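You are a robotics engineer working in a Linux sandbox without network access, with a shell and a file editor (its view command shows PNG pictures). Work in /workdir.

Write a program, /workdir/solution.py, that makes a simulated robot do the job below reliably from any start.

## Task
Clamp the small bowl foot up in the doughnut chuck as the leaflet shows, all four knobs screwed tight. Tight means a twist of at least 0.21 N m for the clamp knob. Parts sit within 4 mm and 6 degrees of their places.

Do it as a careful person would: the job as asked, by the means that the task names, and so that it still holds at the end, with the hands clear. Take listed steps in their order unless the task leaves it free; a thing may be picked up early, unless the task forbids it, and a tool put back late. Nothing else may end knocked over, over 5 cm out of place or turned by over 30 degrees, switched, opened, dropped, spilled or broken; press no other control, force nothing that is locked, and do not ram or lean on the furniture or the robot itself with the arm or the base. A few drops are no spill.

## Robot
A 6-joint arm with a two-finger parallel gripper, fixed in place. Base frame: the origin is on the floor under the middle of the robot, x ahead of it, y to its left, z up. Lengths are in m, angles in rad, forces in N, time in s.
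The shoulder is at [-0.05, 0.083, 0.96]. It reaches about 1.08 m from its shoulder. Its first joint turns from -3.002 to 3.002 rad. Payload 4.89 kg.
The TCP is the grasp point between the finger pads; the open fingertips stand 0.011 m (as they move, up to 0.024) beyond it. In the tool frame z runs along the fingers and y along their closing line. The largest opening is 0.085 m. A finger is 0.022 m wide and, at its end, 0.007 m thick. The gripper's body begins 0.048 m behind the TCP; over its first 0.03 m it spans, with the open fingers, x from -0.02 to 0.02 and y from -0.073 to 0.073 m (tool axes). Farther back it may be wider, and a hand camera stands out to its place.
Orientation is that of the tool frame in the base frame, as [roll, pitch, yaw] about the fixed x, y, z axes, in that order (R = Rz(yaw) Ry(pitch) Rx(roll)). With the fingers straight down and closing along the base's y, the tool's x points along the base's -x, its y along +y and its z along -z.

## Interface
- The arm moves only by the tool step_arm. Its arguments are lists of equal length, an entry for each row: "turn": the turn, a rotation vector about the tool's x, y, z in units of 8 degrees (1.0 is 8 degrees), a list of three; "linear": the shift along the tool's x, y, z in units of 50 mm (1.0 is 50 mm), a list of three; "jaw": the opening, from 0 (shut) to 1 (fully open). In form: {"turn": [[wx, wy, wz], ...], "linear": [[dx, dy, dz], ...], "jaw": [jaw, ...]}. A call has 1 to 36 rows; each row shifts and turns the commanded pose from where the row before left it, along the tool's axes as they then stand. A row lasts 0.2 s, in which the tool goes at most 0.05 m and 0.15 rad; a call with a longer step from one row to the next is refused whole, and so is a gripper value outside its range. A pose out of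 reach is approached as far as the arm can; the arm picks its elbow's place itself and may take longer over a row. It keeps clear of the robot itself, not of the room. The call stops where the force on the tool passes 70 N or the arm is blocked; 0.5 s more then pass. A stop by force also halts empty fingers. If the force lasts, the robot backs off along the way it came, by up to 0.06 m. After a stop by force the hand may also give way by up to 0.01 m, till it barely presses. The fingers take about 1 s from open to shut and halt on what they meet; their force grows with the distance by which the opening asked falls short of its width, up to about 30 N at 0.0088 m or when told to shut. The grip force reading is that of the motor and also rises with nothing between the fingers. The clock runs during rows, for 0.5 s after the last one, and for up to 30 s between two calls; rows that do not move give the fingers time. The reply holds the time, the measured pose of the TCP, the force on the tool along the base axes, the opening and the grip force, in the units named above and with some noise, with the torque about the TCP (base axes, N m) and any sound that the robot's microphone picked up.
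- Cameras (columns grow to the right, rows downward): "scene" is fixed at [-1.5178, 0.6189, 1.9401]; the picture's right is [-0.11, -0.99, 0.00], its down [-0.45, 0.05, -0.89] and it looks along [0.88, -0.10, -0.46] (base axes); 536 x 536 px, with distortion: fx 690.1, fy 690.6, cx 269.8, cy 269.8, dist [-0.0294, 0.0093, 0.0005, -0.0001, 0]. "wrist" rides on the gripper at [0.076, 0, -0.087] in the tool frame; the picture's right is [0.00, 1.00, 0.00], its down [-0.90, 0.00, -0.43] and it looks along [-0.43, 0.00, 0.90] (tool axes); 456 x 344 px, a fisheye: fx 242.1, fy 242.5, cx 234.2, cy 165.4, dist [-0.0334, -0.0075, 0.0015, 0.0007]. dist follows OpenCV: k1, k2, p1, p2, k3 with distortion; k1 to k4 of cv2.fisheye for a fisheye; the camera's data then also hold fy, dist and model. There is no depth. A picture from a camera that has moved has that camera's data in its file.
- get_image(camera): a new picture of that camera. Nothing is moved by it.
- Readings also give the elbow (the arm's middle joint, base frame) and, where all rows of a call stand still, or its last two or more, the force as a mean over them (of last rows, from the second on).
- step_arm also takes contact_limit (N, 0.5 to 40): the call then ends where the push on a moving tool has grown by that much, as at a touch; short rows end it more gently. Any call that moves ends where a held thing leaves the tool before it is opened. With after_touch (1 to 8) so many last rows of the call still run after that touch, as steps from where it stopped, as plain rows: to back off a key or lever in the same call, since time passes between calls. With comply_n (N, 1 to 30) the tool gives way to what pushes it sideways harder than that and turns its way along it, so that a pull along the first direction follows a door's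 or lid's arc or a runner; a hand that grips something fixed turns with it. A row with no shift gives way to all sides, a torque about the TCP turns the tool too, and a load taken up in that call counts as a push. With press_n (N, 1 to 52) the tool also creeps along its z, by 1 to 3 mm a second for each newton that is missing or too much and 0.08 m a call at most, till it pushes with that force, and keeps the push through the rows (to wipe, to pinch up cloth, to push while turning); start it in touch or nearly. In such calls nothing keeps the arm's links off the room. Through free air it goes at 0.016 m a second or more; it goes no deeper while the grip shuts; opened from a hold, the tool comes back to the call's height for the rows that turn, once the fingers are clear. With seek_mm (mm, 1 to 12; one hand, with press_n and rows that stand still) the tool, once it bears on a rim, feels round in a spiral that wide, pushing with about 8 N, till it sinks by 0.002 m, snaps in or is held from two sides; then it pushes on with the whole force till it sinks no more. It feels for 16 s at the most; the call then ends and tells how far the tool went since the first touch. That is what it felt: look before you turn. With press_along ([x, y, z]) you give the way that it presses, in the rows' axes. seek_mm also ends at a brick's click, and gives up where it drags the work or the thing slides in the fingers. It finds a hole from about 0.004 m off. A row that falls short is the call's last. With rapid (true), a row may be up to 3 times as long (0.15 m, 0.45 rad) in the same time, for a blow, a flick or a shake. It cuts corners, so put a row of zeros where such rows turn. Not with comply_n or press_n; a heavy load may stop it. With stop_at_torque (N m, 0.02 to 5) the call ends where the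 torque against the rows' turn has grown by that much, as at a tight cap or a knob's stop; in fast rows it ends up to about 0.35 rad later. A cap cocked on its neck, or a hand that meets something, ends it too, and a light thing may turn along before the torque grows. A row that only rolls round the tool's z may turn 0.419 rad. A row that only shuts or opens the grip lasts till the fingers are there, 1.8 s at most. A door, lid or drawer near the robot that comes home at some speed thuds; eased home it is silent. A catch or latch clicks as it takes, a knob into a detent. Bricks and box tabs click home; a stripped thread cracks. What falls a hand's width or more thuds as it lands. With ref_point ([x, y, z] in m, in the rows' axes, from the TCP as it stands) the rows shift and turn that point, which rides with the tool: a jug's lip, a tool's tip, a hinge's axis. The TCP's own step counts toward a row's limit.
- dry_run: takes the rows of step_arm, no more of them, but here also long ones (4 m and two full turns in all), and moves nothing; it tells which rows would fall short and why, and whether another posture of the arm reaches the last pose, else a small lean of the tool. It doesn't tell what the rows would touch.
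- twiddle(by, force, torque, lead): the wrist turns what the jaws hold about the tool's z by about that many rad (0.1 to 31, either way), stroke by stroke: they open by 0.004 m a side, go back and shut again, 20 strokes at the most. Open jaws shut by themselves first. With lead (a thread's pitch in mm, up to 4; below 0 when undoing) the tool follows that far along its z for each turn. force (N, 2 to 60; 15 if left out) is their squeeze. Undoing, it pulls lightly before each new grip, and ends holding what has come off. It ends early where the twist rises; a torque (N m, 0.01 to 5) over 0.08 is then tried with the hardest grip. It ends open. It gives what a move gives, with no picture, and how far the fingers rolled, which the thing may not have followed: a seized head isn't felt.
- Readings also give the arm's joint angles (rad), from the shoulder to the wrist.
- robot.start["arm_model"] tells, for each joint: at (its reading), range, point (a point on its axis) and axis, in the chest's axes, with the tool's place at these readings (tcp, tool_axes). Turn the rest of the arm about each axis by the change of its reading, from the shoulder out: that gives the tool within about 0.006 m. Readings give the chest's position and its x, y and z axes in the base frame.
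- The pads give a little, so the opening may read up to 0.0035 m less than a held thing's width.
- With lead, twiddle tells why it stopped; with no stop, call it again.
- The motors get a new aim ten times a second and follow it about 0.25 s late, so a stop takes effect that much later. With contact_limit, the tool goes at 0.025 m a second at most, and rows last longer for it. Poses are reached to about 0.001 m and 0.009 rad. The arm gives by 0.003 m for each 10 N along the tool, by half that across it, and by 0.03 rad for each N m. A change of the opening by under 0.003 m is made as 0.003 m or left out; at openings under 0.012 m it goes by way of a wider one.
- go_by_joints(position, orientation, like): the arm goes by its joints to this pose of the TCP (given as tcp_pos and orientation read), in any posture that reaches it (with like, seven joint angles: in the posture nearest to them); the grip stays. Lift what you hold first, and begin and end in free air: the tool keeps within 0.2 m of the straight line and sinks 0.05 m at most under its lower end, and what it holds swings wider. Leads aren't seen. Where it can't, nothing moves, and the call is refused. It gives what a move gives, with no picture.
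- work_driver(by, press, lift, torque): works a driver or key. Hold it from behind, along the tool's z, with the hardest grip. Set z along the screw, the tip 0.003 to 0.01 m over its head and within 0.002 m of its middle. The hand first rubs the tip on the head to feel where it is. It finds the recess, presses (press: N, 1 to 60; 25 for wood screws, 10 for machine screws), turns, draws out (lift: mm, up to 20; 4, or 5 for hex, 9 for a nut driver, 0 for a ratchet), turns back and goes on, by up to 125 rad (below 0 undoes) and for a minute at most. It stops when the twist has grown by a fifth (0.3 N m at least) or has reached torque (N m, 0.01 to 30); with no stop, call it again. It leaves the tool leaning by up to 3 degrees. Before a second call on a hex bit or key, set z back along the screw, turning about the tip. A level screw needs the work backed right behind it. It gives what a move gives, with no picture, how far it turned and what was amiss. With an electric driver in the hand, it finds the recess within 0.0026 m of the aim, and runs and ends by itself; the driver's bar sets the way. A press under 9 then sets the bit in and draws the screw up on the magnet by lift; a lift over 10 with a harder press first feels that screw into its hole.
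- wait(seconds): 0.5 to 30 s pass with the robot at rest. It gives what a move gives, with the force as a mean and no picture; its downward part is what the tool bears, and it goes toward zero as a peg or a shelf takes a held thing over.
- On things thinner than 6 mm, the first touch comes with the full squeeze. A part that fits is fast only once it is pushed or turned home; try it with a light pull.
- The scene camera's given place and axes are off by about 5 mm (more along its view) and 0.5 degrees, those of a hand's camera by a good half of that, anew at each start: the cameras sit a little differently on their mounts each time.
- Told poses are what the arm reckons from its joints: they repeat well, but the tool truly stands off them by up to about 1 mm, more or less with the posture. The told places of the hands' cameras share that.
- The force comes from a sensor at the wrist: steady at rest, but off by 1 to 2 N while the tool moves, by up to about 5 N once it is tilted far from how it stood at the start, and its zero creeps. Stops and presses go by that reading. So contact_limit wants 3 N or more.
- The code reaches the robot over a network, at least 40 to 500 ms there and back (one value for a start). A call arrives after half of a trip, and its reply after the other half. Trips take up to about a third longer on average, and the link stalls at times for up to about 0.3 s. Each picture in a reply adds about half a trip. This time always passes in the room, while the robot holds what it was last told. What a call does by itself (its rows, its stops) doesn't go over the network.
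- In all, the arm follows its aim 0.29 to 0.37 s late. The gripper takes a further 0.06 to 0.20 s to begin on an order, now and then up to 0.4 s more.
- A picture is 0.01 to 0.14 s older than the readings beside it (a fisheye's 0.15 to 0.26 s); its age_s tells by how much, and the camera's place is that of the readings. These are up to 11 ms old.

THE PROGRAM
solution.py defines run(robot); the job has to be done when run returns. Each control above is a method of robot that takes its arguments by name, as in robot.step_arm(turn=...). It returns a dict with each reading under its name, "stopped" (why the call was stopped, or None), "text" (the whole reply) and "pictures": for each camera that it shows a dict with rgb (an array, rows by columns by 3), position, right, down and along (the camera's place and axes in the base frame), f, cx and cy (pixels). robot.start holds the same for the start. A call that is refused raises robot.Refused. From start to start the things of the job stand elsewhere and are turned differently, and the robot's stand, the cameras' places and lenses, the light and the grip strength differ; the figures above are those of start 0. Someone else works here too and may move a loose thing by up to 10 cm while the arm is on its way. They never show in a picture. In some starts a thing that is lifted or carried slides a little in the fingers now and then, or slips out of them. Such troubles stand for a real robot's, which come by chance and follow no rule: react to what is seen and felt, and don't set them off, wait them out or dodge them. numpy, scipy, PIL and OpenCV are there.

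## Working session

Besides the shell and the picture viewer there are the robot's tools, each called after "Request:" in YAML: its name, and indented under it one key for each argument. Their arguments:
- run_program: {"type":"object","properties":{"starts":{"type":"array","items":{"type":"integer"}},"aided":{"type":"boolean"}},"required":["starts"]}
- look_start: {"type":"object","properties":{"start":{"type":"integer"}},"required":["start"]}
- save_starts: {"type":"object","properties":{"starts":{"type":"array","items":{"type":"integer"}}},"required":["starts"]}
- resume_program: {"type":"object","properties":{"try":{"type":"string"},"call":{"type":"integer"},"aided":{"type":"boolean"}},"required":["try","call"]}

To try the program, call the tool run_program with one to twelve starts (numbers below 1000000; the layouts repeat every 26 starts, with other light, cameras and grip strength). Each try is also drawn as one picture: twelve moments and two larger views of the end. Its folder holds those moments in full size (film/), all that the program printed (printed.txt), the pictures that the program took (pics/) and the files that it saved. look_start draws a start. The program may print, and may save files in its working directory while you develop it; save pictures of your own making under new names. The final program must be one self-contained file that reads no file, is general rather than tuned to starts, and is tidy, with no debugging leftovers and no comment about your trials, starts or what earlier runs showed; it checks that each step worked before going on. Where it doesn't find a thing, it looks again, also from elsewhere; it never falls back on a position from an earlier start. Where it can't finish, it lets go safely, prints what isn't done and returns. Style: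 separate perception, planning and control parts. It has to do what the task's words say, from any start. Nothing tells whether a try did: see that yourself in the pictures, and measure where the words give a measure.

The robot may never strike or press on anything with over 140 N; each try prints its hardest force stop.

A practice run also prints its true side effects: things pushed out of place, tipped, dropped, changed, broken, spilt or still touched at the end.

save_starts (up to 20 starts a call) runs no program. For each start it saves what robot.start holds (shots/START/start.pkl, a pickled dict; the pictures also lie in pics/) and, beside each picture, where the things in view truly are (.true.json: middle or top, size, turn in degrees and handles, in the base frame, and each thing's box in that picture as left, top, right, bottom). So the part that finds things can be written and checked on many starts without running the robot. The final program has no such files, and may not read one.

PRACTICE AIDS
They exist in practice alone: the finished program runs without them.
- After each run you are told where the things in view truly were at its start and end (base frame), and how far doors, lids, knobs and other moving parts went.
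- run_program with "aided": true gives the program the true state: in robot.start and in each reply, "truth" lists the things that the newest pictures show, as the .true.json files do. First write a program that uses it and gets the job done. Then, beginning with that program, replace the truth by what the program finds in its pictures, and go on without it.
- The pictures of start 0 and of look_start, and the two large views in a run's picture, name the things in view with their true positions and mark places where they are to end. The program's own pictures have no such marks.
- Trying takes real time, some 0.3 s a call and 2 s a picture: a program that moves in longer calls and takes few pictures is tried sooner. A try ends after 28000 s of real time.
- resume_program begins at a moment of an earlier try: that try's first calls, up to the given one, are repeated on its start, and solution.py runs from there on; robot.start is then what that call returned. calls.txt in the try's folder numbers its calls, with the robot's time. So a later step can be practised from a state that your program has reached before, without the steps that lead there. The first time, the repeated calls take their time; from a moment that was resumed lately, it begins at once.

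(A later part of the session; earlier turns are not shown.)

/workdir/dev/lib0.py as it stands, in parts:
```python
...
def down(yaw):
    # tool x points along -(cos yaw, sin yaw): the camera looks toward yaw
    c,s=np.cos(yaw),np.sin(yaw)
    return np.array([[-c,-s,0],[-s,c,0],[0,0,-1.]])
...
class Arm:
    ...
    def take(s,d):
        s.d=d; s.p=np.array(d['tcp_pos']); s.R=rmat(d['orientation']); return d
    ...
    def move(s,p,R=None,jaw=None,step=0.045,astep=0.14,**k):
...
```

Request:
run_program:
  starts: [7]
  aided: true

```text
start 7: the program ran to its end; ended at 56 s after 54 calls; force stops 0; side effects: none; picture: runs/006_start7/film.png
truly, at the start (base frame, m): centring block middle [0.646, 0.321, 0.76], turned 163.0 degrees; rim pad middle [0.327, 0.699, 0.744], turned 134.0 degrees; small tenoned bowl middle [0.527, 0.205, 0.77], turned 111.0 degrees; cork collar middle [0.236, 0.85, 0.744], turned -141.0 degrees; clamp ring middle [0.416, 0.513, 0.746], turned -36.0 degrees; stop sleeve middle [0.841, 0.264, 0.771], turned 54.0 degrees; stop sleeve middle [0.651, 0.168, 0.771], turned -46.0 degrees; stop sleeve middle [0.847, 0.443, 0.771], turned -151.0 degrees; stop sleeve middle [0.719, 0.116, 0.771], turned 46.0 degrees; clamp knob middle [0.257, 0.613, 0.749], turned 173.0 degrees; clamp knob middle [0.046, 0.708, 0.749], turned -29.0 degrees; clamp knob middle [0.277, 0.451, 0.749], turned -45.0 degrees; clamp knob middle [0.463, 0.318, 0.749], turned 53.0 degrees; doughnut chuck leaflet middle [0.613, 0.628, 0.887], turned -46.0 degrees
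truly, at the end (base frame, m): centring block middle [0.646, 0.321, 0.76], turned 163.0 degrees; rim pad middle [0.327, 0.699, 0.744], turned 134.0 degrees; small tenoned bowl middle [0.527, 0.205, 0.77], turned 111.0 degrees; cork collar middle [0.236, 0.85, 0.744], turned -141.0 degrees; clamp ring middle [0.416, 0.513, 0.746], turned -36.0 degrees; stop sleeve middle [0.841, 0.264, 0.771], turned 54.0 degrees; stop sleeve middle [0.651, 0.168, 0.771], turned -46.0 degrees; stop sleeve middle [0.847, 0.443, 0.771], turned -151.0 degrees; stop sleeve middle [0.719, 0.116, 0.771], turned 46.0 degrees; clamp knob middle [0.257, 0.613, 0.749], turned 173.0 degrees; clamp knob middle [0.046, 0.708, 0.749], turned -29.0 degrees; clamp knob middle [0.277, 0.451, 0.749], turned -45.0 degrees; clamp knob middle [0.463, 0.318, 0.749], turned 53.0 degrees; doughnut chuck leaflet middle [0.613, 0.628, 0.887], turned -46.0 degrees
75.4] rot [ 0.23 -0.1  -0.1 ] F [-0.5, -0.1, -0.3] [0.02, -0.06, 0.0] gap 0.0592 0.1 None
touch 0.70 t 33.6 p [0.3596 0.3607 0.7602] rot [ 0.23 -0.1  -0.1 ] F [-0.9, 0.1, 1.5] [-0.02, -0.06, 0.01] gap 0.0592 0.0 stopped in row 7: the force on the tool changed by as much as was asked; the commanded pose now lies on the row's line, as far along as the tool got
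  still t 34.9 p [0.3597 0.3606 0.7602] rot [ 0.23 -0.1  -0.1 ] F [-0.8, 0.1, 0.9] [-0.02, -0.07, 0.01] gap 0.0592 0.1 None
  up2 t 35.8 p [0.3596 0.3607 0.7625] rot [ 0.27 -0.14 -0.1 ] F [-0.6, -0.1, 0.2] [0.02, -0.08, 0.01] gap 0.0592 0.1 None
over t 38.2 p [ -0.5  -0.5 -75.6] rot [-0.31  0.02 -0.1 ] F [-0.5, 0.4, -0.2] [-0.06, -0.06, 0.0] gap 0.0384 0.0 None
touch 0.45 t 40.0 p [0.3596 0.3596 0.7638] rot [-0.23  0.1  -0.1 ] F [-0.9, 0.0, 1.8] [-0.03, -0.11, 0.02] gap 0.0384 0.0 stopped in row 6: the force on the tool changed by as much as was asked; the commanded pose now lies on the row's line, as far along as the tool got
  still t 41.3 p [0.3596 0.3596 0.7638] rot [-0.31  0.02 -0.1 ] F [-0.6, 0.2, 1.1] [-0.03, -0.08, 0.03] gap 0.0384 0.1 None
  up2 t 42.2 p [0.3593 0.3595 0.7661] rot [-0.31  0.02 -0.1 ] F [-0.4, -0.3, 0.0] [0.05, -0.05, 0.01] gap 0.0384 0.1 None
over t 44.7 p [  0.7   0.2 -75.6] rot [ 0.19 -0.06 -0.1 ] F [-0.6, -0.2, -0.5] [0.03, -0.07, 0.0] gap 0.0184 0.0 None
touch 0.22 t 46.4 p [0.3607 0.3602 0.7656] rot [ 0.19 -0.06 -0.1 ] F [-0.9, -0.6, 1.2] [0.07, -0.09, 0.02] gap 0.0184 0.1 stopped in row 5: the force on the tool changed by as much as was asked; the commanded pose now lies on the row's line, as far along as the tool got
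  still t 47.6 p [0.3607 0.3602 0.7656] rot [ 0.19 -0.06 -0.1 ] F [-0.6, -0.7, 0.5] [0.1, -0.08, 0.02] gap 0.0184 0.0 None
  up2 t 48.5 p [0.3608 0.3602 0.7674] rot [ 0.19 -0.06 -0.1 ] F [0.0, -0.6, 0.9] [0.09, -0.01, 0.0] gap 0.0184 0.1 None
over t 51.1 p [ -0.3   0.2 -75. ] rot [ 0.15 -0.02  0.41] F [-0.8, 0.0, -0.6] [0.01, -0.1, -0.01] gap 0.0 23.8 None
touch 0.00 t 52.8 p [0.3598 0.3603 0.7651] rot [ 0.15 -0.02  0.41] F [-1.1, -0.8, 1.6] [0.09, -0.08, 0.03] gap 0.0 23.7 stopped in row 6: the force on the tool changed by as much as was asked; the commanded pose now lies on the row's line, as far along as the tool got
  still t 54.1 p [0.3598 0.3604 0.7651] rot [ 0.15 -0.02  0.41] F [-0.5, -0.7, 0.6] [0.1, -0.07, 0.03] gap 0.0 23.8 None
  up2 t 54.9 p [0.3598 0.3604 0.767 ] rot [ 0.15 -0.02  0.41] F [-0.6, -0.3, 0.3] [0.04, -0.07, 0.01] gap 0.0 23.7 None
```

```bash
cd /workdir; cat runs/006_start7/printed.txt
```

```text
arrive t 1.9 p [ 0.  -0.3 -0.1] rot [ 0.15 -0.02  0.01] F [-0.5, -0.1, 0.6] [0.02, -0.06, 0.03] gap 0.0853 0.0 None
still t 2.7 p [-0.2 -0.1  0. ] rot [ 0.15 -0.02 -0.1 ] F [-0.6, -0.4, 0.7] [0.06, -0.09, 0.04] gap 0.0853 0.1 None
still t 3.7 p [-0.2 -0.1  0. ] rot [ 0.15 -0.02 -0.1 ] F [-0.4, -0.4, 0.7] [0.06, -0.05, 0.03] gap 0.0853 0.1 None
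wait t 5.2 p [-0.2 -0.1  0. ] rot [ 0.15 -0.02 -0.1 ] F [-0.6, -0.4, 0.7] [0.06, -0.08, 0.03] gap 0.0853 0.1 None
corr t 6.1 p [-0.1  0.   0. ] rot [-0.35  0.06 -0.1 ] F [-0.8, -0.3, 0.4] [0.04, -0.1, 0.03] gap 0.0853 0.0 None
corr t 7.0 p [ 0.7 -0.1  0. ] rot [ 0.15 -0.02 -0.1 ] F [-1.3, -0.1, 0.7] [0.01, -0.18, 0.02] gap 0.0853 0.0 None
corr t 7.9 p [-0.3  0.  -0.1] rot [ 0.15 -0.02  0.41] F [-0.8, -0.1, 0.2] [0.01, -0.11, 0.01] gap 0.0853 0.0 None
+x.2 t 8.8 p [-0.3  0.  -0.2] rot [ 0.15 -0.02  0.41] F [-0.6, -0.2, 0.1] [0.04, -0.06, 0.02] gap 0.0853 0.0 None
+x.2 t 9.7 p [-0.3  0.  -0.1] rot [ 0.15 -0.02  0.41] F [-0.5, -0.1, 0.2] [0.03, -0.07, 0.02] gap 0.0853 0.0 None
+x.2 t 10.6 p [-0.3  0.  -0.2] rot [ 0.15 -0.02  0.41] F [-0.8, -0.1, 0.2] [0.02, -0.1, 0.02] gap 0.0853 0.1 None
+x.2 t 11.5 p [-0.3  0.  -0.2] rot [ 0.15 -0.02  0.41] F [-0.6, -0.2, 0.2] [0.03, -0.07, 0.02] gap 0.0853 0.0 None
-x.2 t 12.3 p [-0.3  0.  -0.2] rot [ 0.15 -0.02  0.41] F [-0.5, -0.2, 0.1] [0.03, -0.07, 0.02] gap 0.0853 0.0 None
-x.2 t 13.2 p [-0.3  0.  -0.2] rot [ 0.15 -0.02  0.41] F [-0.7, -0.4, 0.3] [0.06, -0.08, 0.01] gap 0.0853 0.1 None
-x.2 t 14.1 p [-0.3  0.  -0.2] rot [ 0.15 -0.02  0.41] F [-0.9, 0.0, 0.1] [0.0, -0.11, 0.02] gap 0.0853 0.0 None
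-x.2 t 15.2 p [-0.3  0.  -0.2] rot [ 0.15 -0.02  0.41] F [-0.8, -0.1, 0.4] [0.01, -0.1, 0.02] gap 0.0853 0.0 None
+y1 t 16.1 p [-0.2  0.9  0. ] rot [ 0.15 -0.02  0.41] F [-0.6, -0.5, 0.0] [0.07, -0.08, 0.02] gap 0.0853 0.1 None
+y1 t 16.9 p [0.  1.8 0. ] rot [ 0.15 -0.02  0.41] F [-0.6, -0.7, -0.2] [0.1, -0.07, 0.01] gap 0.0853 0.1 None
-y1 t 17.8 p [-0.1  1.   0. ] rot [ 0.15 -0.02  0.41] F [-0.5, -0.5, 0.2] [0.07, -0.06, 0.01] gap 0.0853 0.1 None
-y1 t 18.7 p [-0.3  0.  -0.1] rot [ 0.15 -0.02  0.41] F [-0.7, 0.1, 0.4] [-0.01, -0.08, 0.01] gap 0.0853 0.0 None
+rz t 19.6 p [-0.3  0.  -0.1] rot [ 0.15 -0.02  0.41] F [-0.6, 0.0, 0.4] [0.0, -0.07, 0.01] gap 0.0853 0.0 None
+rz t 20.5 p [-0.3  0.  -0.1] rot [ 0.15 -0.02  0.41] F [-0.6, 0.0, 0.3] [0.0, -0.06, 0.0] gap 0.0853 0.0 None
-rz t 21.4 p [-0.3  0.  -0.1] rot [ 0.15 -0.02  0.41] F [-0.6, 0.1, 0.3] [-0.02, -0.06, 0.0] gap 0.0853 0.0 None
-rz t 22.3 p [-0.3  0.  -0.1] rot [ 0.15 -0.02  0.41] F [-0.8, 0.0, 0.4] [0.0, -0.08, 0.01] gap 0.0853 0.0 None
over t 24.3 p [  0.1  -0.4 -74.4] rot [-0.23 -0.06 -0.1 ] F [-0.2, -0.1, 0.3] [0.04, -0.02, 0.02] gap 0.0853 0.1 None
touch 1.00 t 26.9 p [0.3604 0.3596 0.7521] rot [-0.15  0.02 -0.1 ] F [-0.8, -0.5, 0.6] [0.06, -0.09, 0.03] gap 0.0853 0.4 stopped in row 10: the force on the tool changed by as much as was asked; the commanded pose now lies on the row's line, as far along as the tool got
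time_s: 26.9
tcp_pos: [0.3604, 0.3596, 0.7521]
orientation: [-3.14, -0.002, -2.358]
ft_force: [-0.8, -0.5, 0.6]
moment: [0.06, -0.09, 0.03]
finger_gap: 0.0853
gripper_force: 0.4
joint angles: [0.586, 0.431, 0.0, 2.255, 2.684, 1.574, -0.197]
elbow: [0.2041, 0.1041, 1.346]
joints allow a turn about the tool's z of: [3.142, -2.793]
chest position: [-0.0001, -0.0, 0.96]
chest axes: [[1.0, 0.0, 0.0], [0.0, 1.0, 0.0], [0.0, 0.0, 1.0]]
stopped in row 10: the force on the tool changed by as much as was asked; the commanded pose now lies on the row's line, as far along as the tool got
  still t 28.1 p [0.3604 0.3596 0.7521] rot [-0.23 -0.06 -0.1 ] F [-0.7, -0.2, 0.4] [0.04, -0.11, 0.02] gap 0.0853 0.0 None
  up2 t 29.0 p [0.3605 0.3595 0.7543] rot [-0.23 -0.06 -0.1 ] F [-0.7, -0.1, 0.4] [0.03, -0.09, 0.01] gap 0.0853 0.1 None
over t 31.6 p [ -0.4   0.6 -75.4] rot [ 0.23 -0.1  -0.1 ] F [-0.5, -0.1, -0.3] [0.02, -0.06, 0.0] gap 0.0592 0.1 None
touch 0.70 t 33.6 p [0.3596 0.3607 0.7602] rot [ 0.23 -0.1  -0.1 ] F [-0.9, 0.1, 1.5] [-0.02, -0.06, 0.01] gap 0.0592 0.0 stopped in row 7: the force on the tool changed by as much as was asked; the commanded pose now lies on the row's line, as far along as the tool got
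  still t 34.9 p [0.3597 0.3606 0.7602] rot [ 0.23 -0.1  -0.1 ] F [-0.8, 0.1, 0.9] [-0.02, -0.07, 0.01] gap 0.0592 0.1 None
  up2 t 35.8 p [0.3596 0.3607 0.7625] rot [ 0.27 -0.14 -0.1 ] F [-0.6, -0.1, 0.2] [0.02, -0.08, 0.01] gap 0.0592 0.1 None
over t 38.2 p [ -0.5  -0.5 -75.6] rot [-0.31  0.02 -0.1 ] F [-0.5, 0.4, -0.2] [-0.06, -0.06, 0.0] gap 0.0384 0.0 None
touch 0.45 t 40.0 p [0.3596 0.3596 0.7638] rot [-0.23  0.1  -0.1 ] F [-0.9, 0.0, 1.8] [-0.03, -0.11, 0.02] gap 0.0384 0.0 stopped in row 6: the force on the tool changed by as much as was asked; the commanded pose now lies on the row's line, as far along as the tool got
  still t 41.3 p [0.3596 0.3596 0.7638] rot [-0.31  0.02 -0.1 ] F [-0.6, 0.2, 1.1] [-0.03, -0.08, 0.03] gap 0.0384 0.1 None
  up2 t 42.2 p [0.3593 0.3595 0.7661] rot [-0.31  0.02 -0.1 ] F [-0.4, -0.3, 0.0] [0.05, -0.05, 0.01] gap 0.0384 0.1 None
over t 44.7 p [  0.7   0.2 -75.6] rot [ 0.19 -0.06 -0.1 ] F [-0.6, -0.2, -0.5] [0.03, -0.07, 0.0] gap 0.0184 0.0 None
touch 0.22 t 46.4 p [0.3607 0.3602 0.7656] rot [ 0.19 -0.06 -0.1 ] F [-0.9, -0.6, 1.2] [0.07, -0.09, 0.02] gap 0.0184 0.1 stopped in row 5: the force on the tool changed by as much as was asked; the commanded pose now lies on the row's line, as far along as the tool got
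  still t 47.6 p [0.3607 0.3602 0.7656] rot [ 0.19 -0.06 -0.1 ] F [-0.6, -0.7, 0.5] [0.1, -0.08, 0.02] gap 0.0184 0.0 None
  up2 t 48.5 p [0.3608 0.3602 0.7674] rot [ 0.19 -0.06 -0.1 ] F [0.0, -0.6, 0.9] [0.09, -0.01, 0.0] gap 0.0184 0.1 None
over t 51.1 p [ -0.3   0.2 -75. ] rot [ 0.15 -0.02  0.41] F [-0.8, 0.0, -0.6] [0.01, -0.1, -0.01] gap 0.0 23.8 None
touch 0.00 t 52.8 p [0.3598 0.3603 0.7651] rot [ 0.15 -0.02  0.41] F [-1.1, -0.8, 1.6] [0.09, -0.08, 0.03] gap 0.0 23.7 stopped in row 6: the force on the tool changed by as much as was asked; the commanded pose now lies on the row's line, as far along as the tool got
  still t 54.1 p [0.3598 0.3604 0.7651] rot [ 0.15 -0.02  0.41] F [-0.5, -0.7, 0.6] [0.1, -0.07, 0.03] gap 0.0 23.8 None
  up2 t 54.9 p [0.3598 0.3604 0.767 ] rot [ 0.15 -0.02  0.41] F [-0.6, -0.3, 0.3] [0.04, -0.07, 0.01] gap 0.0 23.7 None
```

```bash
cd /workdir; cat dev/lib0.py > solution.py; cat >> solution.py <<'EOF'
def run(robot):
    np.set_printoptions(precision=2,suppress=True,linewidth=200)
    a=Arm(robot); yaw=np.radians(30); R=down(yaw)
    P=np.array([0.36,0.36,0.85]); out=open('log.txt','w')
    def rep(tag):
        e=np.degrees(Rot.from_matrix(a.R@R.T).as_rotvec())
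        print(tag,'p',(a.p-P)*1000,'rot',np.round(e,2),a.d['orientation'],a.d['joint angles'],file=out,flush=True)
    def raw(dp,rv=(0,0,0),n=1,**k):
        a.take(robot.step_arm(turn=[(R.T@np.array(rv)/U/n).tolist()]*n,linear=[(R.T@np.array(dp)/.05/n).tolist()]*n,jaw=[a.jaw]*n,**k))
    a.move(P,R); rep('arrive'); raw([0,0,0]); rep('still')
    for i in range(12): raw([0.00025,0,0]); rep('+x.25')
    for i in range(12): raw([-0.00025,0,0]); rep('-x.25')
    for i in range(8): raw([0,0,0.00025]); rep('+z.25')
    for i in range(8): raw([0,0,0],[0.0025,0,0]); rep('+rx')
    for i in range(8): raw([0,0,0],[-0.0025,0,0]); rep('-rx')
    for i in range(6):
        raw([0,0,0.005]); raw([0.00025,0,-0.005]); rep('hop+x.25')
    for i in range(6):
        raw([0,0.0004,-0.001],n=2,contact_limit=10); rep('cl+y.4')
    for i in range(6):
        raw([0,0.0003,0],n=2,comply_n=20); rep('comply+y.3')
EOF
```

```text
(no output)
```

Request:
run_program:
  starts: [7]
  aided: true

```text
start 7: the program ran to its end; ended at 69 s after 74 calls; force stops 0; side effects: none; picture: runs/007_start7/film.png
truly, at the start (base frame, m): centring block middle [0.646, 0.321, 0.76], turned 163.0 degrees; rim pad middle [0.327, 0.699, 0.744], turned 134.0 degrees; small tenoned bowl middle [0.527, 0.205, 0.77], turned 111.0 degrees; cork collar middle [0.236, 0.85, 0.744], turned -141.0 degrees; clamp ring middle [0.416, 0.513, 0.746], turned -36.0 degrees; stop sleeve middle [0.841, 0.264, 0.771], turned 54.0 degrees; stop sleeve middle [0.651, 0.168, 0.771], turned -46.0 degrees; stop sleeve middle [0.847, 0.443, 0.771], turned -151.0 degrees; stop sleeve middle [0.719, 0.116, 0.771], turned 46.0 degrees; clamp knob middle [0.257, 0.613, 0.749], turned 173.0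 degrees; clamp knob middle [0.046, 0.708, 0.749], turned -29.0 degrees; clamp knob middle [0.277, 0.451, 0.749], turned -45.0 degrees; clamp knob middle [0.463, 0.318, 0.749], turned 53.0 degrees; doughnut chuck leaflet middle [0.613, 0.628, 0.887], turned -46.0 degrees
truly, at the end (base frame, m): rim pad middle [0.327, 0.699, 0.744], turned 134.0 degrees; small tenoned bowl middle [0.527, 0.205, 0.77], turned 111.0 degrees; cork collar middle [0.236, 0.85, 0.744], turned -141.0 degrees; clamp ring middle [0.416, 0.513, 0.746], turned -36.0 degrees; stop sleeve middle [0.651, 0.168, 0.771], turned -46.0 degrees; stop sleeve middle [0.719, 0.116, 0.771], turned 46.0 degrees; clamp knob middle [0.257, 0.613, 0.749], turned 173.0 degrees; clamp knob middle [0.046, 0.708, 0.749], turned -29.0 degrees; clamp knob middle [0.277, 0.451, 0.749], turned -45.0 degrees; clamp knob middle [0.463, 0.318, 0.749], turned 53.0 degrees; doughnut chuck leaflet middle [0.613, 0.628, 0.887], turned -46.0 degrees
```

```bash
cd /workdir; cut -c1-100 runs/007_start7/log.txt
```

```text
arrive p [-0.3 -0.4  0.1] rot [ 0.19 -0.15 -0.23] [3.14, 0.004, -2.622] [0.585, 0.187, 0.0, 2.199, 2
still p [-0.3 -0.4  0. ] rot [ 0.14 -0.05 -0.23] [3.14, 0.002, -2.622] [0.585, 0.188, 0.0, 2.199, 2.
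+x.25 p [-0.3 -0.4  0. ] rot [ 0.14 -0.05 -0.23] [3.14, 0.002, -2.622] [0.585, 0.188, 0.0, 2.199, 2.
+x.25 p [ 0.5 -0.6 -0.1] rot [ 0.14 -0.05 -0.23] [3.14, 0.002, -2.622] [0.583, 0.188, 0.0, 2.197, 2.
+x.25 p [ 0.5 -0.6 -0.1] rot [ 0.14 -0.05 -0.23] [3.14, 0.002, -2.622] [0.583, 0.188, 0.0, 2.197, 2.
+x.25 p [ 0.5 -0.6 -0.1] rot [ 0.14 -0.05 -0.23] [3.14, 0.002, -2.622] [0.583, 0.19, 0.0, 2.197, 2.3
+x.25 p [ 0.5 -0.6 -0.1] rot [ 0.14 -0.05 -0.23] [3.14, 0.002, -2.622] [0.583, 0.188, 0.0, 2.197, 2.
+x.25 p [ 0.5 -0.6 -0.1] rot [ 0.14 -0.05 -0.23] [3.14, 0.002, -2.622] [0.583, 0.188, 0.0, 2.197, 2.
+x.25 p [ 1.4 -0.7  0. ] rot [ 0.14 -0.05 -0.23] [3.14, 0.002, -2.622] [0.583, 0.19, 0.0, 2.196, 2.3
+x.25 p [ 1.4 -0.7  0. ] rot [ 0.14 -0.05 -0.23] [3.14, 0.002, -2.622] [0.583, 0.19, 0.0, 2.196, 2.3
+x.25 p [ 1.4 -0.7  0. ] rot [ 0.14 -0.05 -0.23] [3.14, 0.002, -2.622] [0.583, 0.19, 0.0, 2.196, 2.3
+x.25 p [ 1.7  0.2 -0.1] rot [ 0.14 -0.05 -0.23] [3.14, 0.002, -2.622] [0.585, 0.192, 0.0, 2.194, 2.
+x.25 p [ 2.6 -0.1 -0.2] rot [ 0.14 -0.05 -0.23] [3.14, 0.002, -2.622] [0.583, 0.194, 0.0, 2.192, 2.
+x.25 p [ 2.6 -0.1 -0.2] rot [ 0.14 -0.05 -0.23] [3.14, 0.002, -2.622] [0.583, 0.194, 0.0, 2.192, 2.
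-x.25 p [ 2.6 -0.1 -0.2] rot [ 0.14 -0.05 -0.23] [3.14, 0.002, -2.622] [0.583, 0.194, 0.0, 2.192, 2.
-x.25 p [ 2.6 -0.1 -0.2] rot [ 0.14 -0.05 -0.23] [3.14, 0.002, -2.622] [0.583, 0.194, 0.0, 2.192, 2.
-x.25 p [1.9 0.3 0. ] rot [ 0.14 -0.05 -0.23] [3.14, 0.002, -2.622] [0.585, 0.192, 0.0, 2.194, 2.388
-x.25 p [1.9 0.3 0. ] rot [ 0.14 -0.05 -0.23] [3.14, 0.002, -2.622] [0.583, 0.192, 0.0, 2.194, 2.388
-x.25 p [1.9 0.3 0. ] rot [ 0.14 -0.05 -0.23] [3.14, 0.002, -2.622] [0.583, 0.192, 0.0, 2.194, 2.388
-x.25 p [1.9 0.3 0. ] rot [ 0.14 -0.05 -0.23] [3.14, 0.002, -2.622] [0.583, 0.192, 0.0, 2.194, 2.388
-x.25 p [ 0.5 -0.5 -0.1] rot [ 0.14 -0.05 -0.23] [3.14, 0.002, -2.622] [0.583, 0.188, 0.0, 2.197, 2.
-x.25 p [ 0.5 -0.5 -0.1] rot [ 0.14 -0.05 -0.23] [3.14, 0.002, -2.622] [0.583, 0.188, 0.0, 2.197, 2.
-x.25 p [ 0.5 -0.5 -0.1] rot [ 0.14 -0.05 -0.23] [3.14, 0.002, -2.622] [0.583, 0.188, 0.0, 2.197, 2.
-x.25 p [ 0.5 -0.5 -0.1] rot [ 0.14 -0.05 -0.23] [3.14, 0.002, -2.622] [0.583, 0.188, 0.0, 2.197, 2.
-x.25 p [ 0.5 -0.5 -0.1] rot [ 0.14 -0.05 -0.23] [3.14, 0.002, -2.622] [0.583, 0.188, 0.0, 2.197, 2.
-x.25 p [-0.2 -0.4 -0.1] rot [ 0.14 -0.05 -0.23] [3.14, 0.002, -2.622] [0.585, 0.188, 0.0, 2.199, 2.
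+z.25 p [-0.2 -0.5 -0.1] rot [ 0.14 -0.05 -0.23] [3.14, 0.002, -2.622] [0.585, 0.188, 0.0, 2.199, 2.
+z.25 p [-0.2 -0.5 -0.1] rot [ 0.14 -0.05 -0.23] [3.14, 0.002, -2.622] [0.585, 0.188, 0.0, 2.199, 2.
+z.25 p [-0.2 -0.5 -0.1] rot [ 0.14 -0.05 -0.23] [3.14, 0.002, -2.622] [0.585, 0.188, 0.0, 2.199, 2.
+z.25 p [-0.4 -0.4  1. ] rot [ 0.14 -0.05 -0.23] [3.14, 0.002, -2.622] [0.585, 0.187, 0.0, 2.197, 2.
+z.25 p [-0.4 -0.4  1. ] rot [ 0.14 -0.05 -0.23] [3.14, 0.002, -2.622] [0.585, 0.187, 0.0, 2.197, 2.
+z.25 p [-0.4 -0.4  1. ] rot [ 0.14 -0.05 -0.23] [3.14, 0.002, -2.622] [0.585, 0.187, 0.0, 2.197, 2.
+z.25 p [-0.4 -0.4  1. ] rot [ 0.14 -0.05 -0.23] [3.14, 0.002, -2.622] [0.585, 0.187, 0.0, 2.197, 2.
+z.25 p [-0.4 -0.4  1. ] rot [ 0.14 -0.05 -0.23] [3.14, 0.002, -2.622] [0.585, 0.187, 0.0, 2.197, 2.
+rx p [-0.4 -0.4  1. ] rot [ 0.14 -0.05 -0.23] [3.14, 0.002, -2.622] [0.585, 0.187, 0.0, 2.197, 2.38
+rx p [-0.4 -0.4  1. ] rot [ 0.14 -0.05 -0.23] [3.14, 0.002, -2.622] [0.585, 0.187, 0.0, 2.197, 2.38
+rx p [-0.4 -0.4  1. ] rot [ 0.14 -0.05 -0.23] [3.14, 0.002, -2.622] [0.585, 0.187, 0.0, 2.197, 2.38
+rx p [-0.4 -0.5  2.1] rot [ 0.63 -0.1  -0.23] [3.133, 0.007, -2.622] [0.581, 0.182, 0.0, 2.203, 2.3
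+rx p [-0.5 -0.6  2. ] rot [ 0.63 -0.1  -0.23] [3.133, 0.007, -2.622] [0.581, 0.182, 0.0, 2.203, 2.3
+rx p [-0.4 -0.6  2.1] rot [ 0.63 -0.1  -0.23] [3.133, 0.007, -2.622] [0.581, 0.182, 0.0, 2.203, 2.3
+rx p [-0.4 -0.6  2.2] rot [ 1.08 -0.31 -0.11] [3.128, 0.014, -2.62] [0.578, 0.178, 0.0, 2.208, 2.40
+rx p [-0.4 -0.7  2.1] rot [ 1.07 -0.18 -0.17] [3.127, 0.012, -2.621] [0.578, 0.178, 0.0, 2.208, 2.4
-rx p [-0.5 -0.7  2.1] rot [ 1.07 -0.18 -0.17] [3.127, 0.012, -2.621] [0.578, 0.178, 0.0, 2.208, 2.4
-rx p [-0.5 -0.6  2.1] rot [ 1.07 -0.18 -0.17] [3.127, 0.012, -2.621] [0.578, 0.178, 0.0, 2.208, 2.4
-rx p [-0.5 -0.6  2. ] rot [ 0.63 -0.1  -0.17] [3.133, 0.007, -2.621] [0.581, 0.182, 0.0, 2.203, 2.3
-rx p [-0.4 -0.6  2.1] rot [ 0.63 -0.1  -0.17] [3.133, 0.007, -2.621] [0.581, 0.182, 0.0, 2.203, 2.3
-rx p [-0.5 -0.6  2.1] rot [ 0.63 -0.1  -0.17] [3.133, 0.007, -2.621] [0.581, 0.182, 0.0, 2.203, 2.3
-rx p [-0.4 -0.6  2. ] rot [ 0.14 -0.05 -0.17] [3.14, 0.002, -2.621] [0.585, 0.183, 0.0, 2.197, 2.38
-rx p [-0.4 -0.5  2.1] rot [ 0.14 -0.05 -0.17] [3.14, 0.002, -2.621] [0.585, 0.183, 0.0, 2.197, 2.38
-rx p [-0.4 -0.5  2.1] rot [ 0.14 -0.05 -0.17] [3.14, 0.002, -2.621] [0.585, 0.183, 0.0, 2.197, 2.38
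hop+x.25 p [-0.6 -0.2  1.9] rot [ 0.08  0.05 -0.17] [3.14, 0.0, -2.621] [0.585, 0.185, 0.0, 2.196, 2
hop+x.25 p [ 0.7 -0.6  1.2] rot [ 0.08  0.05 -0.17] [3.14, 0.0, -2.621] [0.583, 0.187, 0.0, 2.196, 2
hop+x.25 p [ 0.6 -0.7  1.2] rot [ 0.08  0.05 -0.17] [3.14, 0.0, -2.621] [0.583, 0.187, 0.0, 2.196, 2
hop+x.25 p [ 0.7 -0.7  1.2] rot [ 0.08  0.05 -0.17] [3.14, 0.0, -2.621] [0.583, 0.187, 0.0, 2.196, 2
hop+x.25 p [ 0.5 -0.4  1.4] rot [ 0.08  0.05 -0.17] [3.14, 0.0, -2.621] [0.583, 0.187, 0.0, 2.196, 2
hop+x.25 p [ 0.8 -0.6  1.8] rot [ 0.08  0.05 -0.17] [3.14, 0.0, -2.621] [0.583, 0.185, 0.0, 2.196, 2
cl+y.4 p [0.8 0.4 0.9] rot [ 0.14 -0.05 -0.17] [3.14, 0.002, -2.621] [0.585, 0.188, 0.0, 2.194, 2.38
cl+y.4 p [ 0.8  0.5 -0.1] rot [ 0.14 -0.05 -0.17] [3.14, 0.002, -2.621] [0.585, 0.192, 0.0, 2.196, 2
cl+y.4 p [ 1.   1.5 -1.1] rot [ 0.14 -0.05 -0.17] [3.14, 0.002, -2.621] [0.586, 0.195, 0.0, 2.194, 2
cl+y.4 p [ 1.1  1.3 -2. ] rot [ 0.14 -0.05 -0.17] [3.14, 0.002, -2.621] [0.586, 0.197, 0.0, 2.196, 2
cl+y.4 p [ 1.2  2.3 -3.3] rot [ 0.14 -0.05 -0.17] [3.14, 0.002, -2.621] [0.588, 0.202, 0.0, 2.194, 2
cl+y.4 p [ 1.1  2.6 -4.3] rot [ 0.14 -0.05 -0.17] [3.14, 0.002, -2.621] [0.588, 0.204, 0.0, 2.194, 2
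comply+y.3 p [ 1.1  2.6 -4.3] rot [ 0.14 -0.05 -0.17] [3.14, 0.002, -2.621] [0.588, 0.204, 0.0, 2.19
comply+y.3 p [ 1.3  3.3 -4.3] rot [ 0.14 -0.05 -0.17] [3.14, 0.002, -2.621] [0.59, 0.206, 0.0, 2.192
comply+y.3 p [ 1.4  3.4 -4.3] rot [ 0.14 -0.05 -0.17] [3.14, 0.002, -2.621] [0.59, 0.206, 0.0, 2.192
comply+y.3 p [ 1.4  3.4 -4.3] rot [ 0.14 -0.05 -0.17] [3.14, 0.002, -2.621] [0.59, 0.206, 0.0, 2.192
comply+y.3 p [ 1.4  3.4 -4.3] rot [ 0.14 -0.05 -0.17] [3.14, 0.002, -2.621] [0.59, 0.206, 0.0, 2.192
comply+y.3 p [ 1.5  4.4 -4.3] rot [ 0.14 -0.05 -0.17] [3.14, 0.002, -2.621] [0.592, 0.208, 0.0, 2.19
```

```bash
cd /workdir; mkdir -p src; cat > src/00_head.py <<'EOF'
"""Clamp the small bowl, foot up, in the doughnut chuck.

The leaflet's order: centring block, rim pad, bowl, cork collar, four stop
sleeves, clamp ring, four clamp knobs.

The file has four parts: perception (pictures to places), planning (places to
poses and paths), control (poses to calls of the robot) and the job itself.
Lengths are in metres, angles in radians, forces in newtons.
"""
from dataclasses import dataclass, field

import cv2
import numpy as np
from scipy import ndimage
from scipy.optimize import least_squares
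from scipy.spatial.transform import Rotation

UP = np.array([0.0, 0.0, 1.0])
BENCH_Z = 0.74


class Trouble(Exception):
    """A step did not work; the message says what was seen or felt."""


def unit(vector):
    return vector / np.maximum(np.linalg.norm(vector, axis=-1, keepdims=True), 1e-12)


def wrap(angle, period=2 * np.pi):
    return (angle + period / 2) % period - period / 2


def heading(angle):
    """Level unit vector (or vectors) at this angle from the base's x."""
    return np.stack([np.cos(angle), np.sin(angle), np.zeros_like(angle)], -1)


def bearing(vector):
    return np.arctan2(vector[1], vector[0])


def at_height(point, z):
    return np.array([point[0], point[1], z])


def apart(a, b):
    """Level distance between two points."""
    return float(np.hypot(a[0] - b[0], a[1] - b[1]))


def turn(rotation_vector):
    return Rotation.from_rotvec(rotation_vector).as_matrix()


def turn_vector(matrix):
    return Rotation.from_matrix(matrix).as_rotvec()


@dataclass
class Pose:
    """Place and axes of the tool in the base frame."""
    p: np.ndarray
    R: np.ndarray

    @staticmethod
    def hand(p, yaw, lean=0.0):
        """Fingers down, camera facing `yaw`; `lean` swings the fingertips that way."""
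        down = np.diag([-1.0, 1.0, -1.0])
        return Pose(np.array(p, float), turn(UP * yaw) @ down @ turn([0, -lean, 0]))

    @property
    def yaw(self):
        return bearing(self.R[:, 1]) - np.pi / 2

    def shifted(self, shift):
        return Pose(self.p + shift, self.R)

    def to_base(self, points):
        return self.p + np.asarray(points) @ self.R.T

    def to_tool(self, points):
        return (np.asarray(points) - self.p) @ self.R
EOF
cat > src/10_camera.py <<'EOF'


# ------------------------------------------------------------------ perception

def finger_reach(gap):
    """How far the fingertips stand beyond the TCP; they swing on parallel links."""
    return np.sqrt(0.0572 ** 2 - (gap / 2 - 0.0049) ** 2) - 0.0317


def hand_boxes(gap):
    """The gripper as boxes (x0, x1, y0, y1, z0, z1) in the tool frame."""
    tip, half = finger_reach(gap), gap / 2
    boxes = [(-0.020, 0.020, -0.045, 0.045, -0.080, -0.048)]
    for side in (-1, 1):
        for x, y0, y1, z0, z1 in ((0.011, half, half + 0.007, tip - 0.018, tip),
                                  (0.011, half, half + 0.013, tip - 0.038, tip - 0.018),
                                  (0.020, max(half - 0.012, 0), half + 0.033, -0.080, tip - 0.038)):
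            boxes.append((-x, x, *sorted((side * y0, side * y1)), z0, z1))
    return boxes


def box_corners(box):
    return np.array([(x, y, z) for x in box[0:2] for y in box[2:4] for z in box[4:6]])


def tint(rgb):
    """Log red/green, log blue/green and log green: a colour cast only shifts these."""
    logs = np.log(np.maximum(rgb, 0) + 4.0)
    return np.stack([logs[..., 0] - logs[..., 1], logs[..., 2] - logs[..., 1], logs[..., 1]], -1)


class View:
    """A picture with its camera; `mount` corrects the camera's told place, axes and scale."""

    def __init__(self, picture, mount=None, tool=None, gap=None):
        self.rgb = picture["rgb"].astype(np.float32)
        self.mount = np.zeros(7) if mount is None else mount
        self.tool, self.gap = tool, gap
        self.told_place = np.array(picture["position"], float)
        axes = np.array([picture["right"], picture["down"], picture["along"]], float)
        self.told_axes = Rotation.from_matrix(axes.T).as_matrix()
        self.focal = np.array([picture["f"], picture["fy"]], float)
        self.centre = np.array([picture["cx"], picture["cy"]], float)
        self.dist = np.array(picture["dist"], float)
        self.fisheye = picture["model"] == "fisheye"
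        self.usable = self._usable_pixels()

    @property
    def place(self):
        return self.told_place + self.told_axes @ self.mount[:3]

    @property
    def axes(self):
        return self.told_axes @ turn(self.mount[3:6])

    def _usable_pixels(self):
        mask = np.zeros(self.rgb.shape[:2], np.uint8)
        mask[2:-2, 2:-2] = 1
        if self.fisheye:
            rows, columns = np.indices(mask.shape)
            mask[np.hypot(columns - self.centre[0], rows - self.centre[1]) > 0.96 * self.focal[0]] = 0
        if self.tool is not None:
            for box in hand_boxes(self.gap):
                corners = np.round(self.project(self.tool.to_base(box_corners(box))))
                outline = cv2.convexHull(corners.astype(np.int32))
                cv2.fillConvexPoly(mask, outline, 0)
                cv2.polylines(mask, [outline], True, 0, 7)
        return mask.astype(np.float32)

    def project(self, points):
        local = (np.asarray(points, float) - self.place) @ self.axes
        flat, depth, k = local[..., :2], local[..., 2], self.dist
        radius = np.maximum(np.linalg.norm(flat, axis=-1), 1e-12)
        if self.fisheye:
            angle = np.arctan2(radius, depth)
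            bent = angle * np.polyval([k[3], k[2], k[1], k[0], 1], angle ** 2)
        else:
            slope = np.minimum(radius / np.maximum(depth, 1e-6), 2.0)
            bent = slope * np.polyval([k[4], k[1], k[0], 1], slope ** 2)
        return flat * (bent / radius)[..., None] * self.focal * (1 + self.mount[6]) + self.centre

    def pixels(self, spots):
        """Colours at picture positions, and whether each is a usable one."""
        flat = spots.reshape(-1, 2).astype(np.float32)
        count = len(flat)
        grid = np.resize(flat, (-(-count // 1024), 1024, 2))
        colours = cv2.remap(self.rgb, grid, None, cv2.INTER_LINEAR).reshape(-1, 3)[:count]
        seen = cv2.remap(self.usable, grid, None, cv2.INTER_LINEAR).reshape(-1)[:count] > 0.99
        return colours.reshape(*spots.shape[:-1], 3), seen.reshape(spots.shape[:-1])

    def sample(self, points):
        return self.pixels(self.project(points))


class Grid:
    """Level square cells round a point; the first index runs along `yaw`."""

    def __init__(self, middle, half_length, half_width, cell, yaw=0.0):
        self.middle, self.cell = at_height(middle, 0.0), cell
        self.axes = heading(np.array([yaw, yaw + np.pi / 2]))
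        self.half = np.round(np.array([half_length, half_width]) / cell).astype(int)
        self.shape = tuple(2 * self.half + 1)

    def point(self, index, z):
        return self.middle + (np.asarray(index) - self.half) * self.cell @ self.axes + z * UP

    def points(self, z):
        return self.point(np.moveaxis(np.indices(self.shape), 0, -1), z)

    def index(self, points):
        return (np.asarray(points) - self.middle) @ self.axes.T / self.cell + self.half

    def ring_mean(self, values, inner, outer):
        """For each cell, the mean of `values` over a ring round it (a disc for inner <= 0)."""
        size = int(outer / self.cell) + 1
        radius = np.hypot(*np.mgrid[-size:size + 1, -size:size + 1])
        kernel = np.clip(outer / self.cell - radius + 0.5, 0, 1)
        if inner > 0:
            kernel *= np.clip(radius - inner / self.cell + 0.5, 0, 1)
        return cv2.filter2D(values.astype(np.float32), -1, (kernel / kernel.sum()).astype(np.float32),
                            borderType=cv2.BORDER_CONSTANT)
EOF
cat > src/30_kin.py <<'EOF'


# -------------------------------------------------------------------- planning

class Kinematics:
    """The arm's elbow-up posture for a tool pose, from the arm model that the robot gives."""

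    def __init__(self, start):
        model = start["arm_model"]
        points = np.array(model["point"]) + start["chest position"]
        forward, left = heading(np.array([0, np.pi / 2]) + model["at"][0])
        plane = points @ np.array([forward, UP]).T
        self.shoulder = at_height(points[0], points[1, 2])
        self.upper_arm = np.linalg.norm(plane[3] - plane[1])
        self.forearm = np.linalg.norm(plane[4] - plane[3])
        self.forearm_side, self.wrist_side = (points[[4, 5]] - points[0]) @ left
        hand_axis, wrist_axis = np.array(model["axis"][6]), np.array(model["axis"][5])
        self.wrist_link = abs((points[6] - points[5]) @ wrist_axis)
        self.hand_link = (np.array(model["tcp"]) + start["chest position"] - points[5]) @ hand_axis
        self.elbow_range = (model["range"][3][0] + 0.25, model["range"][3][1] - 0.1)
        self.roll_limit = model["range"][6][1] - 0.06

    def swing(self, pose):
        """Angle of the first joint."""
        out = pose.p - self.hand_link * pose.R[:, 2] - self.shoulder
        return bearing(out) - np.arcsin(min(self.wrist_side / np.hypot(out[0], out[1]), 1.0))

    def balls(self, pose):
        """Centres and radii of balls that cover forearm and wrist; None if out of reach."""
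        hand_axis, swing = pose.R[:, 2], self.swing(pose)
        left = heading(swing + np.pi / 2)
        wrist_axis = np.cross(hand_axis, left)
        if np.linalg.norm(wrist_axis) < 0.35:
            return None
        wrist_axis = unit(wrist_axis)
        roll = np.arctan2(-pose.R[:, 1] @ wrist_axis * -1, pose.R[:, 1] @ np.cross(wrist_axis, hand_axis))
        outer = pose.p - self.hand_link * hand_axis
        middle = outer - self.wrist_link * wrist_axis
        inner = middle - (self.wrist_side - self.forearm_side) * left
        root = self.shoulder + self.forearm_side * left
        span = np.linalg.norm(inner - root)
        bend = (span ** 2 - self.upper_arm ** 2 - self.forearm ** 2) / (2 * self.upper_arm * self.forearm)
        if not np.cos(self.elbow_range[1]) < bend < np.cos(self.elbow_range[0]) or abs(roll) > self.roll_limit:
            return None
        along = (span ** 2 + self.upper_arm ** 2 - self.forearm ** 2) / (2 * span)
        line = unit(inner - root)
        elbow = root + along * line + np.sqrt(self.upper_arm ** 2 - along ** 2) * np.cross(line, left)
        centres = [elbow, (elbow + inner) / 2, (elbow + 3 * inner) / 4, inner - 0.02 * left, middle, outer,
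                   outer + 0.06 * hand_axis]
        return np.array(centres), np.array([0.08, 0.05, 0.05, 0.055, 0.06, 0.06, 0.048])

    def between(self, start, end, step=0.04, angle_step=0.13):
        """Poses on the straight way from start (left out) to end; the hand rolls the way its joint can."""
        swing = self.swing(start)
        first = swing + wrap(start.yaw - swing)
        swing += wrap(self.swing(end) - swing)
        spin = swing + wrap(end.yaw - swing) - first
        tilt = turn_vector((turn(UP * spin) @ start.R).T @ end.R)
        count = int(np.ceil(max(np.linalg.norm(end.p - start.p) / step,
                                (abs(spin) + np.linalg.norm(tilt)) / angle_step, 1)))
        return [Pose(start.p + part * (end.p - start.p), turn(UP * spin * part) @ start.R @ turn(tilt * part))
                for part in np.arange(1, count + 1) / count]
EOF
python3 - <<'EOF'
import pickle,numpy as np
src=''.join(open(f'/workdir/src/{f}').read() for f in ['00_head.py','10_camera.py','30_kin.py']); exec(src)
np.set_printoptions(precision=3,suppress=True)
d=pickle.load(open('/workdir/shots/0/start.pkl','rb')); K=Kinematics(d); print(vars(K))
P=Pose(np.array(d['tcp_pos']),Rotation.from_euler('xyz',d['orientation']).as_matrix()); print(P.yaw,K.swing(P),K.balls(P)[0],d['elbow'])
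P=Pose(np.array([0.4655, 0.4693, 1.0921]),Rotation.from_euler('xyz',[-3.138, 0.421, -2.32]).as_matrix()); print(K.swing(P),K.balls(P)[0][0],'0.607 [0.0861, 0.0259, 1.3831]')
print([round(finger_reach(g),4) for g in [.0853,.0592,.0384,.0184,0]])
import cv2
L=[]
for s in [0,4,5,9]:
    d=pickle.load(open(f'/workdir/shots/{s}/start.pkl','rb'));P=Pose(np.array(d['tcp_pos']),Rotation.from_euler('xyz',d['orientation']).as_matrix())
    v=View(d['pictures']['wrist'],None,P,.085); im=v.rgb.copy(); im[v.usable==0]=im[v.usable==0]*.8+[50,0,0]; L.append(im)
cv2.imwrite('/workdir/view/a.png',np.vstack([np.hstack(L[:2]),np.hstack(L[2:])])[...,::-1])
EOF
```

```text
{'shoulder': array([0.06, 0.  , 0.96]), 'upper_arm': np.float64(0.42499517617597454), 'forearm': np.float64(0.392015037848193), 'forearm_side': np.float64(0.006963987015225486), 'wrist_side': np.float64(0.1340447473619167), 'wrist_link': np.float64(0.09996738), 'hand_link': np.float64(0.24207006999999997), 'elbow_range': (0.28491, 2.76234), 'roll_limit': 2.99433}
-0.0005926535897931018 0.9237023519522625 [[ 0.039 -0.017  1.384]
 [ 0.156  0.139  1.36 ]
 [ 0.215  0.216  1.348]
 [ 0.289  0.282  1.336]
 [ 0.172  0.37   1.336]
 [ 0.232  0.45   1.336]
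 [ 0.232  0.45   1.276]] [0.0391, -0.0161, 1.3841]
0.6069237694556484 [0.086 0.026 1.384] 0.607 [0.0861, 0.0259, 1.3831]
[np.float64(0.0113), np.float64(0.0199), np.float64(0.0237), np.float64(0.0253), np.float64(0.0253)][ WARN:0@0.412] global loadsave.cpp:1063 imwrite_ Unsupported depth image for selected encoder is fallbacked to CV_8U.
```

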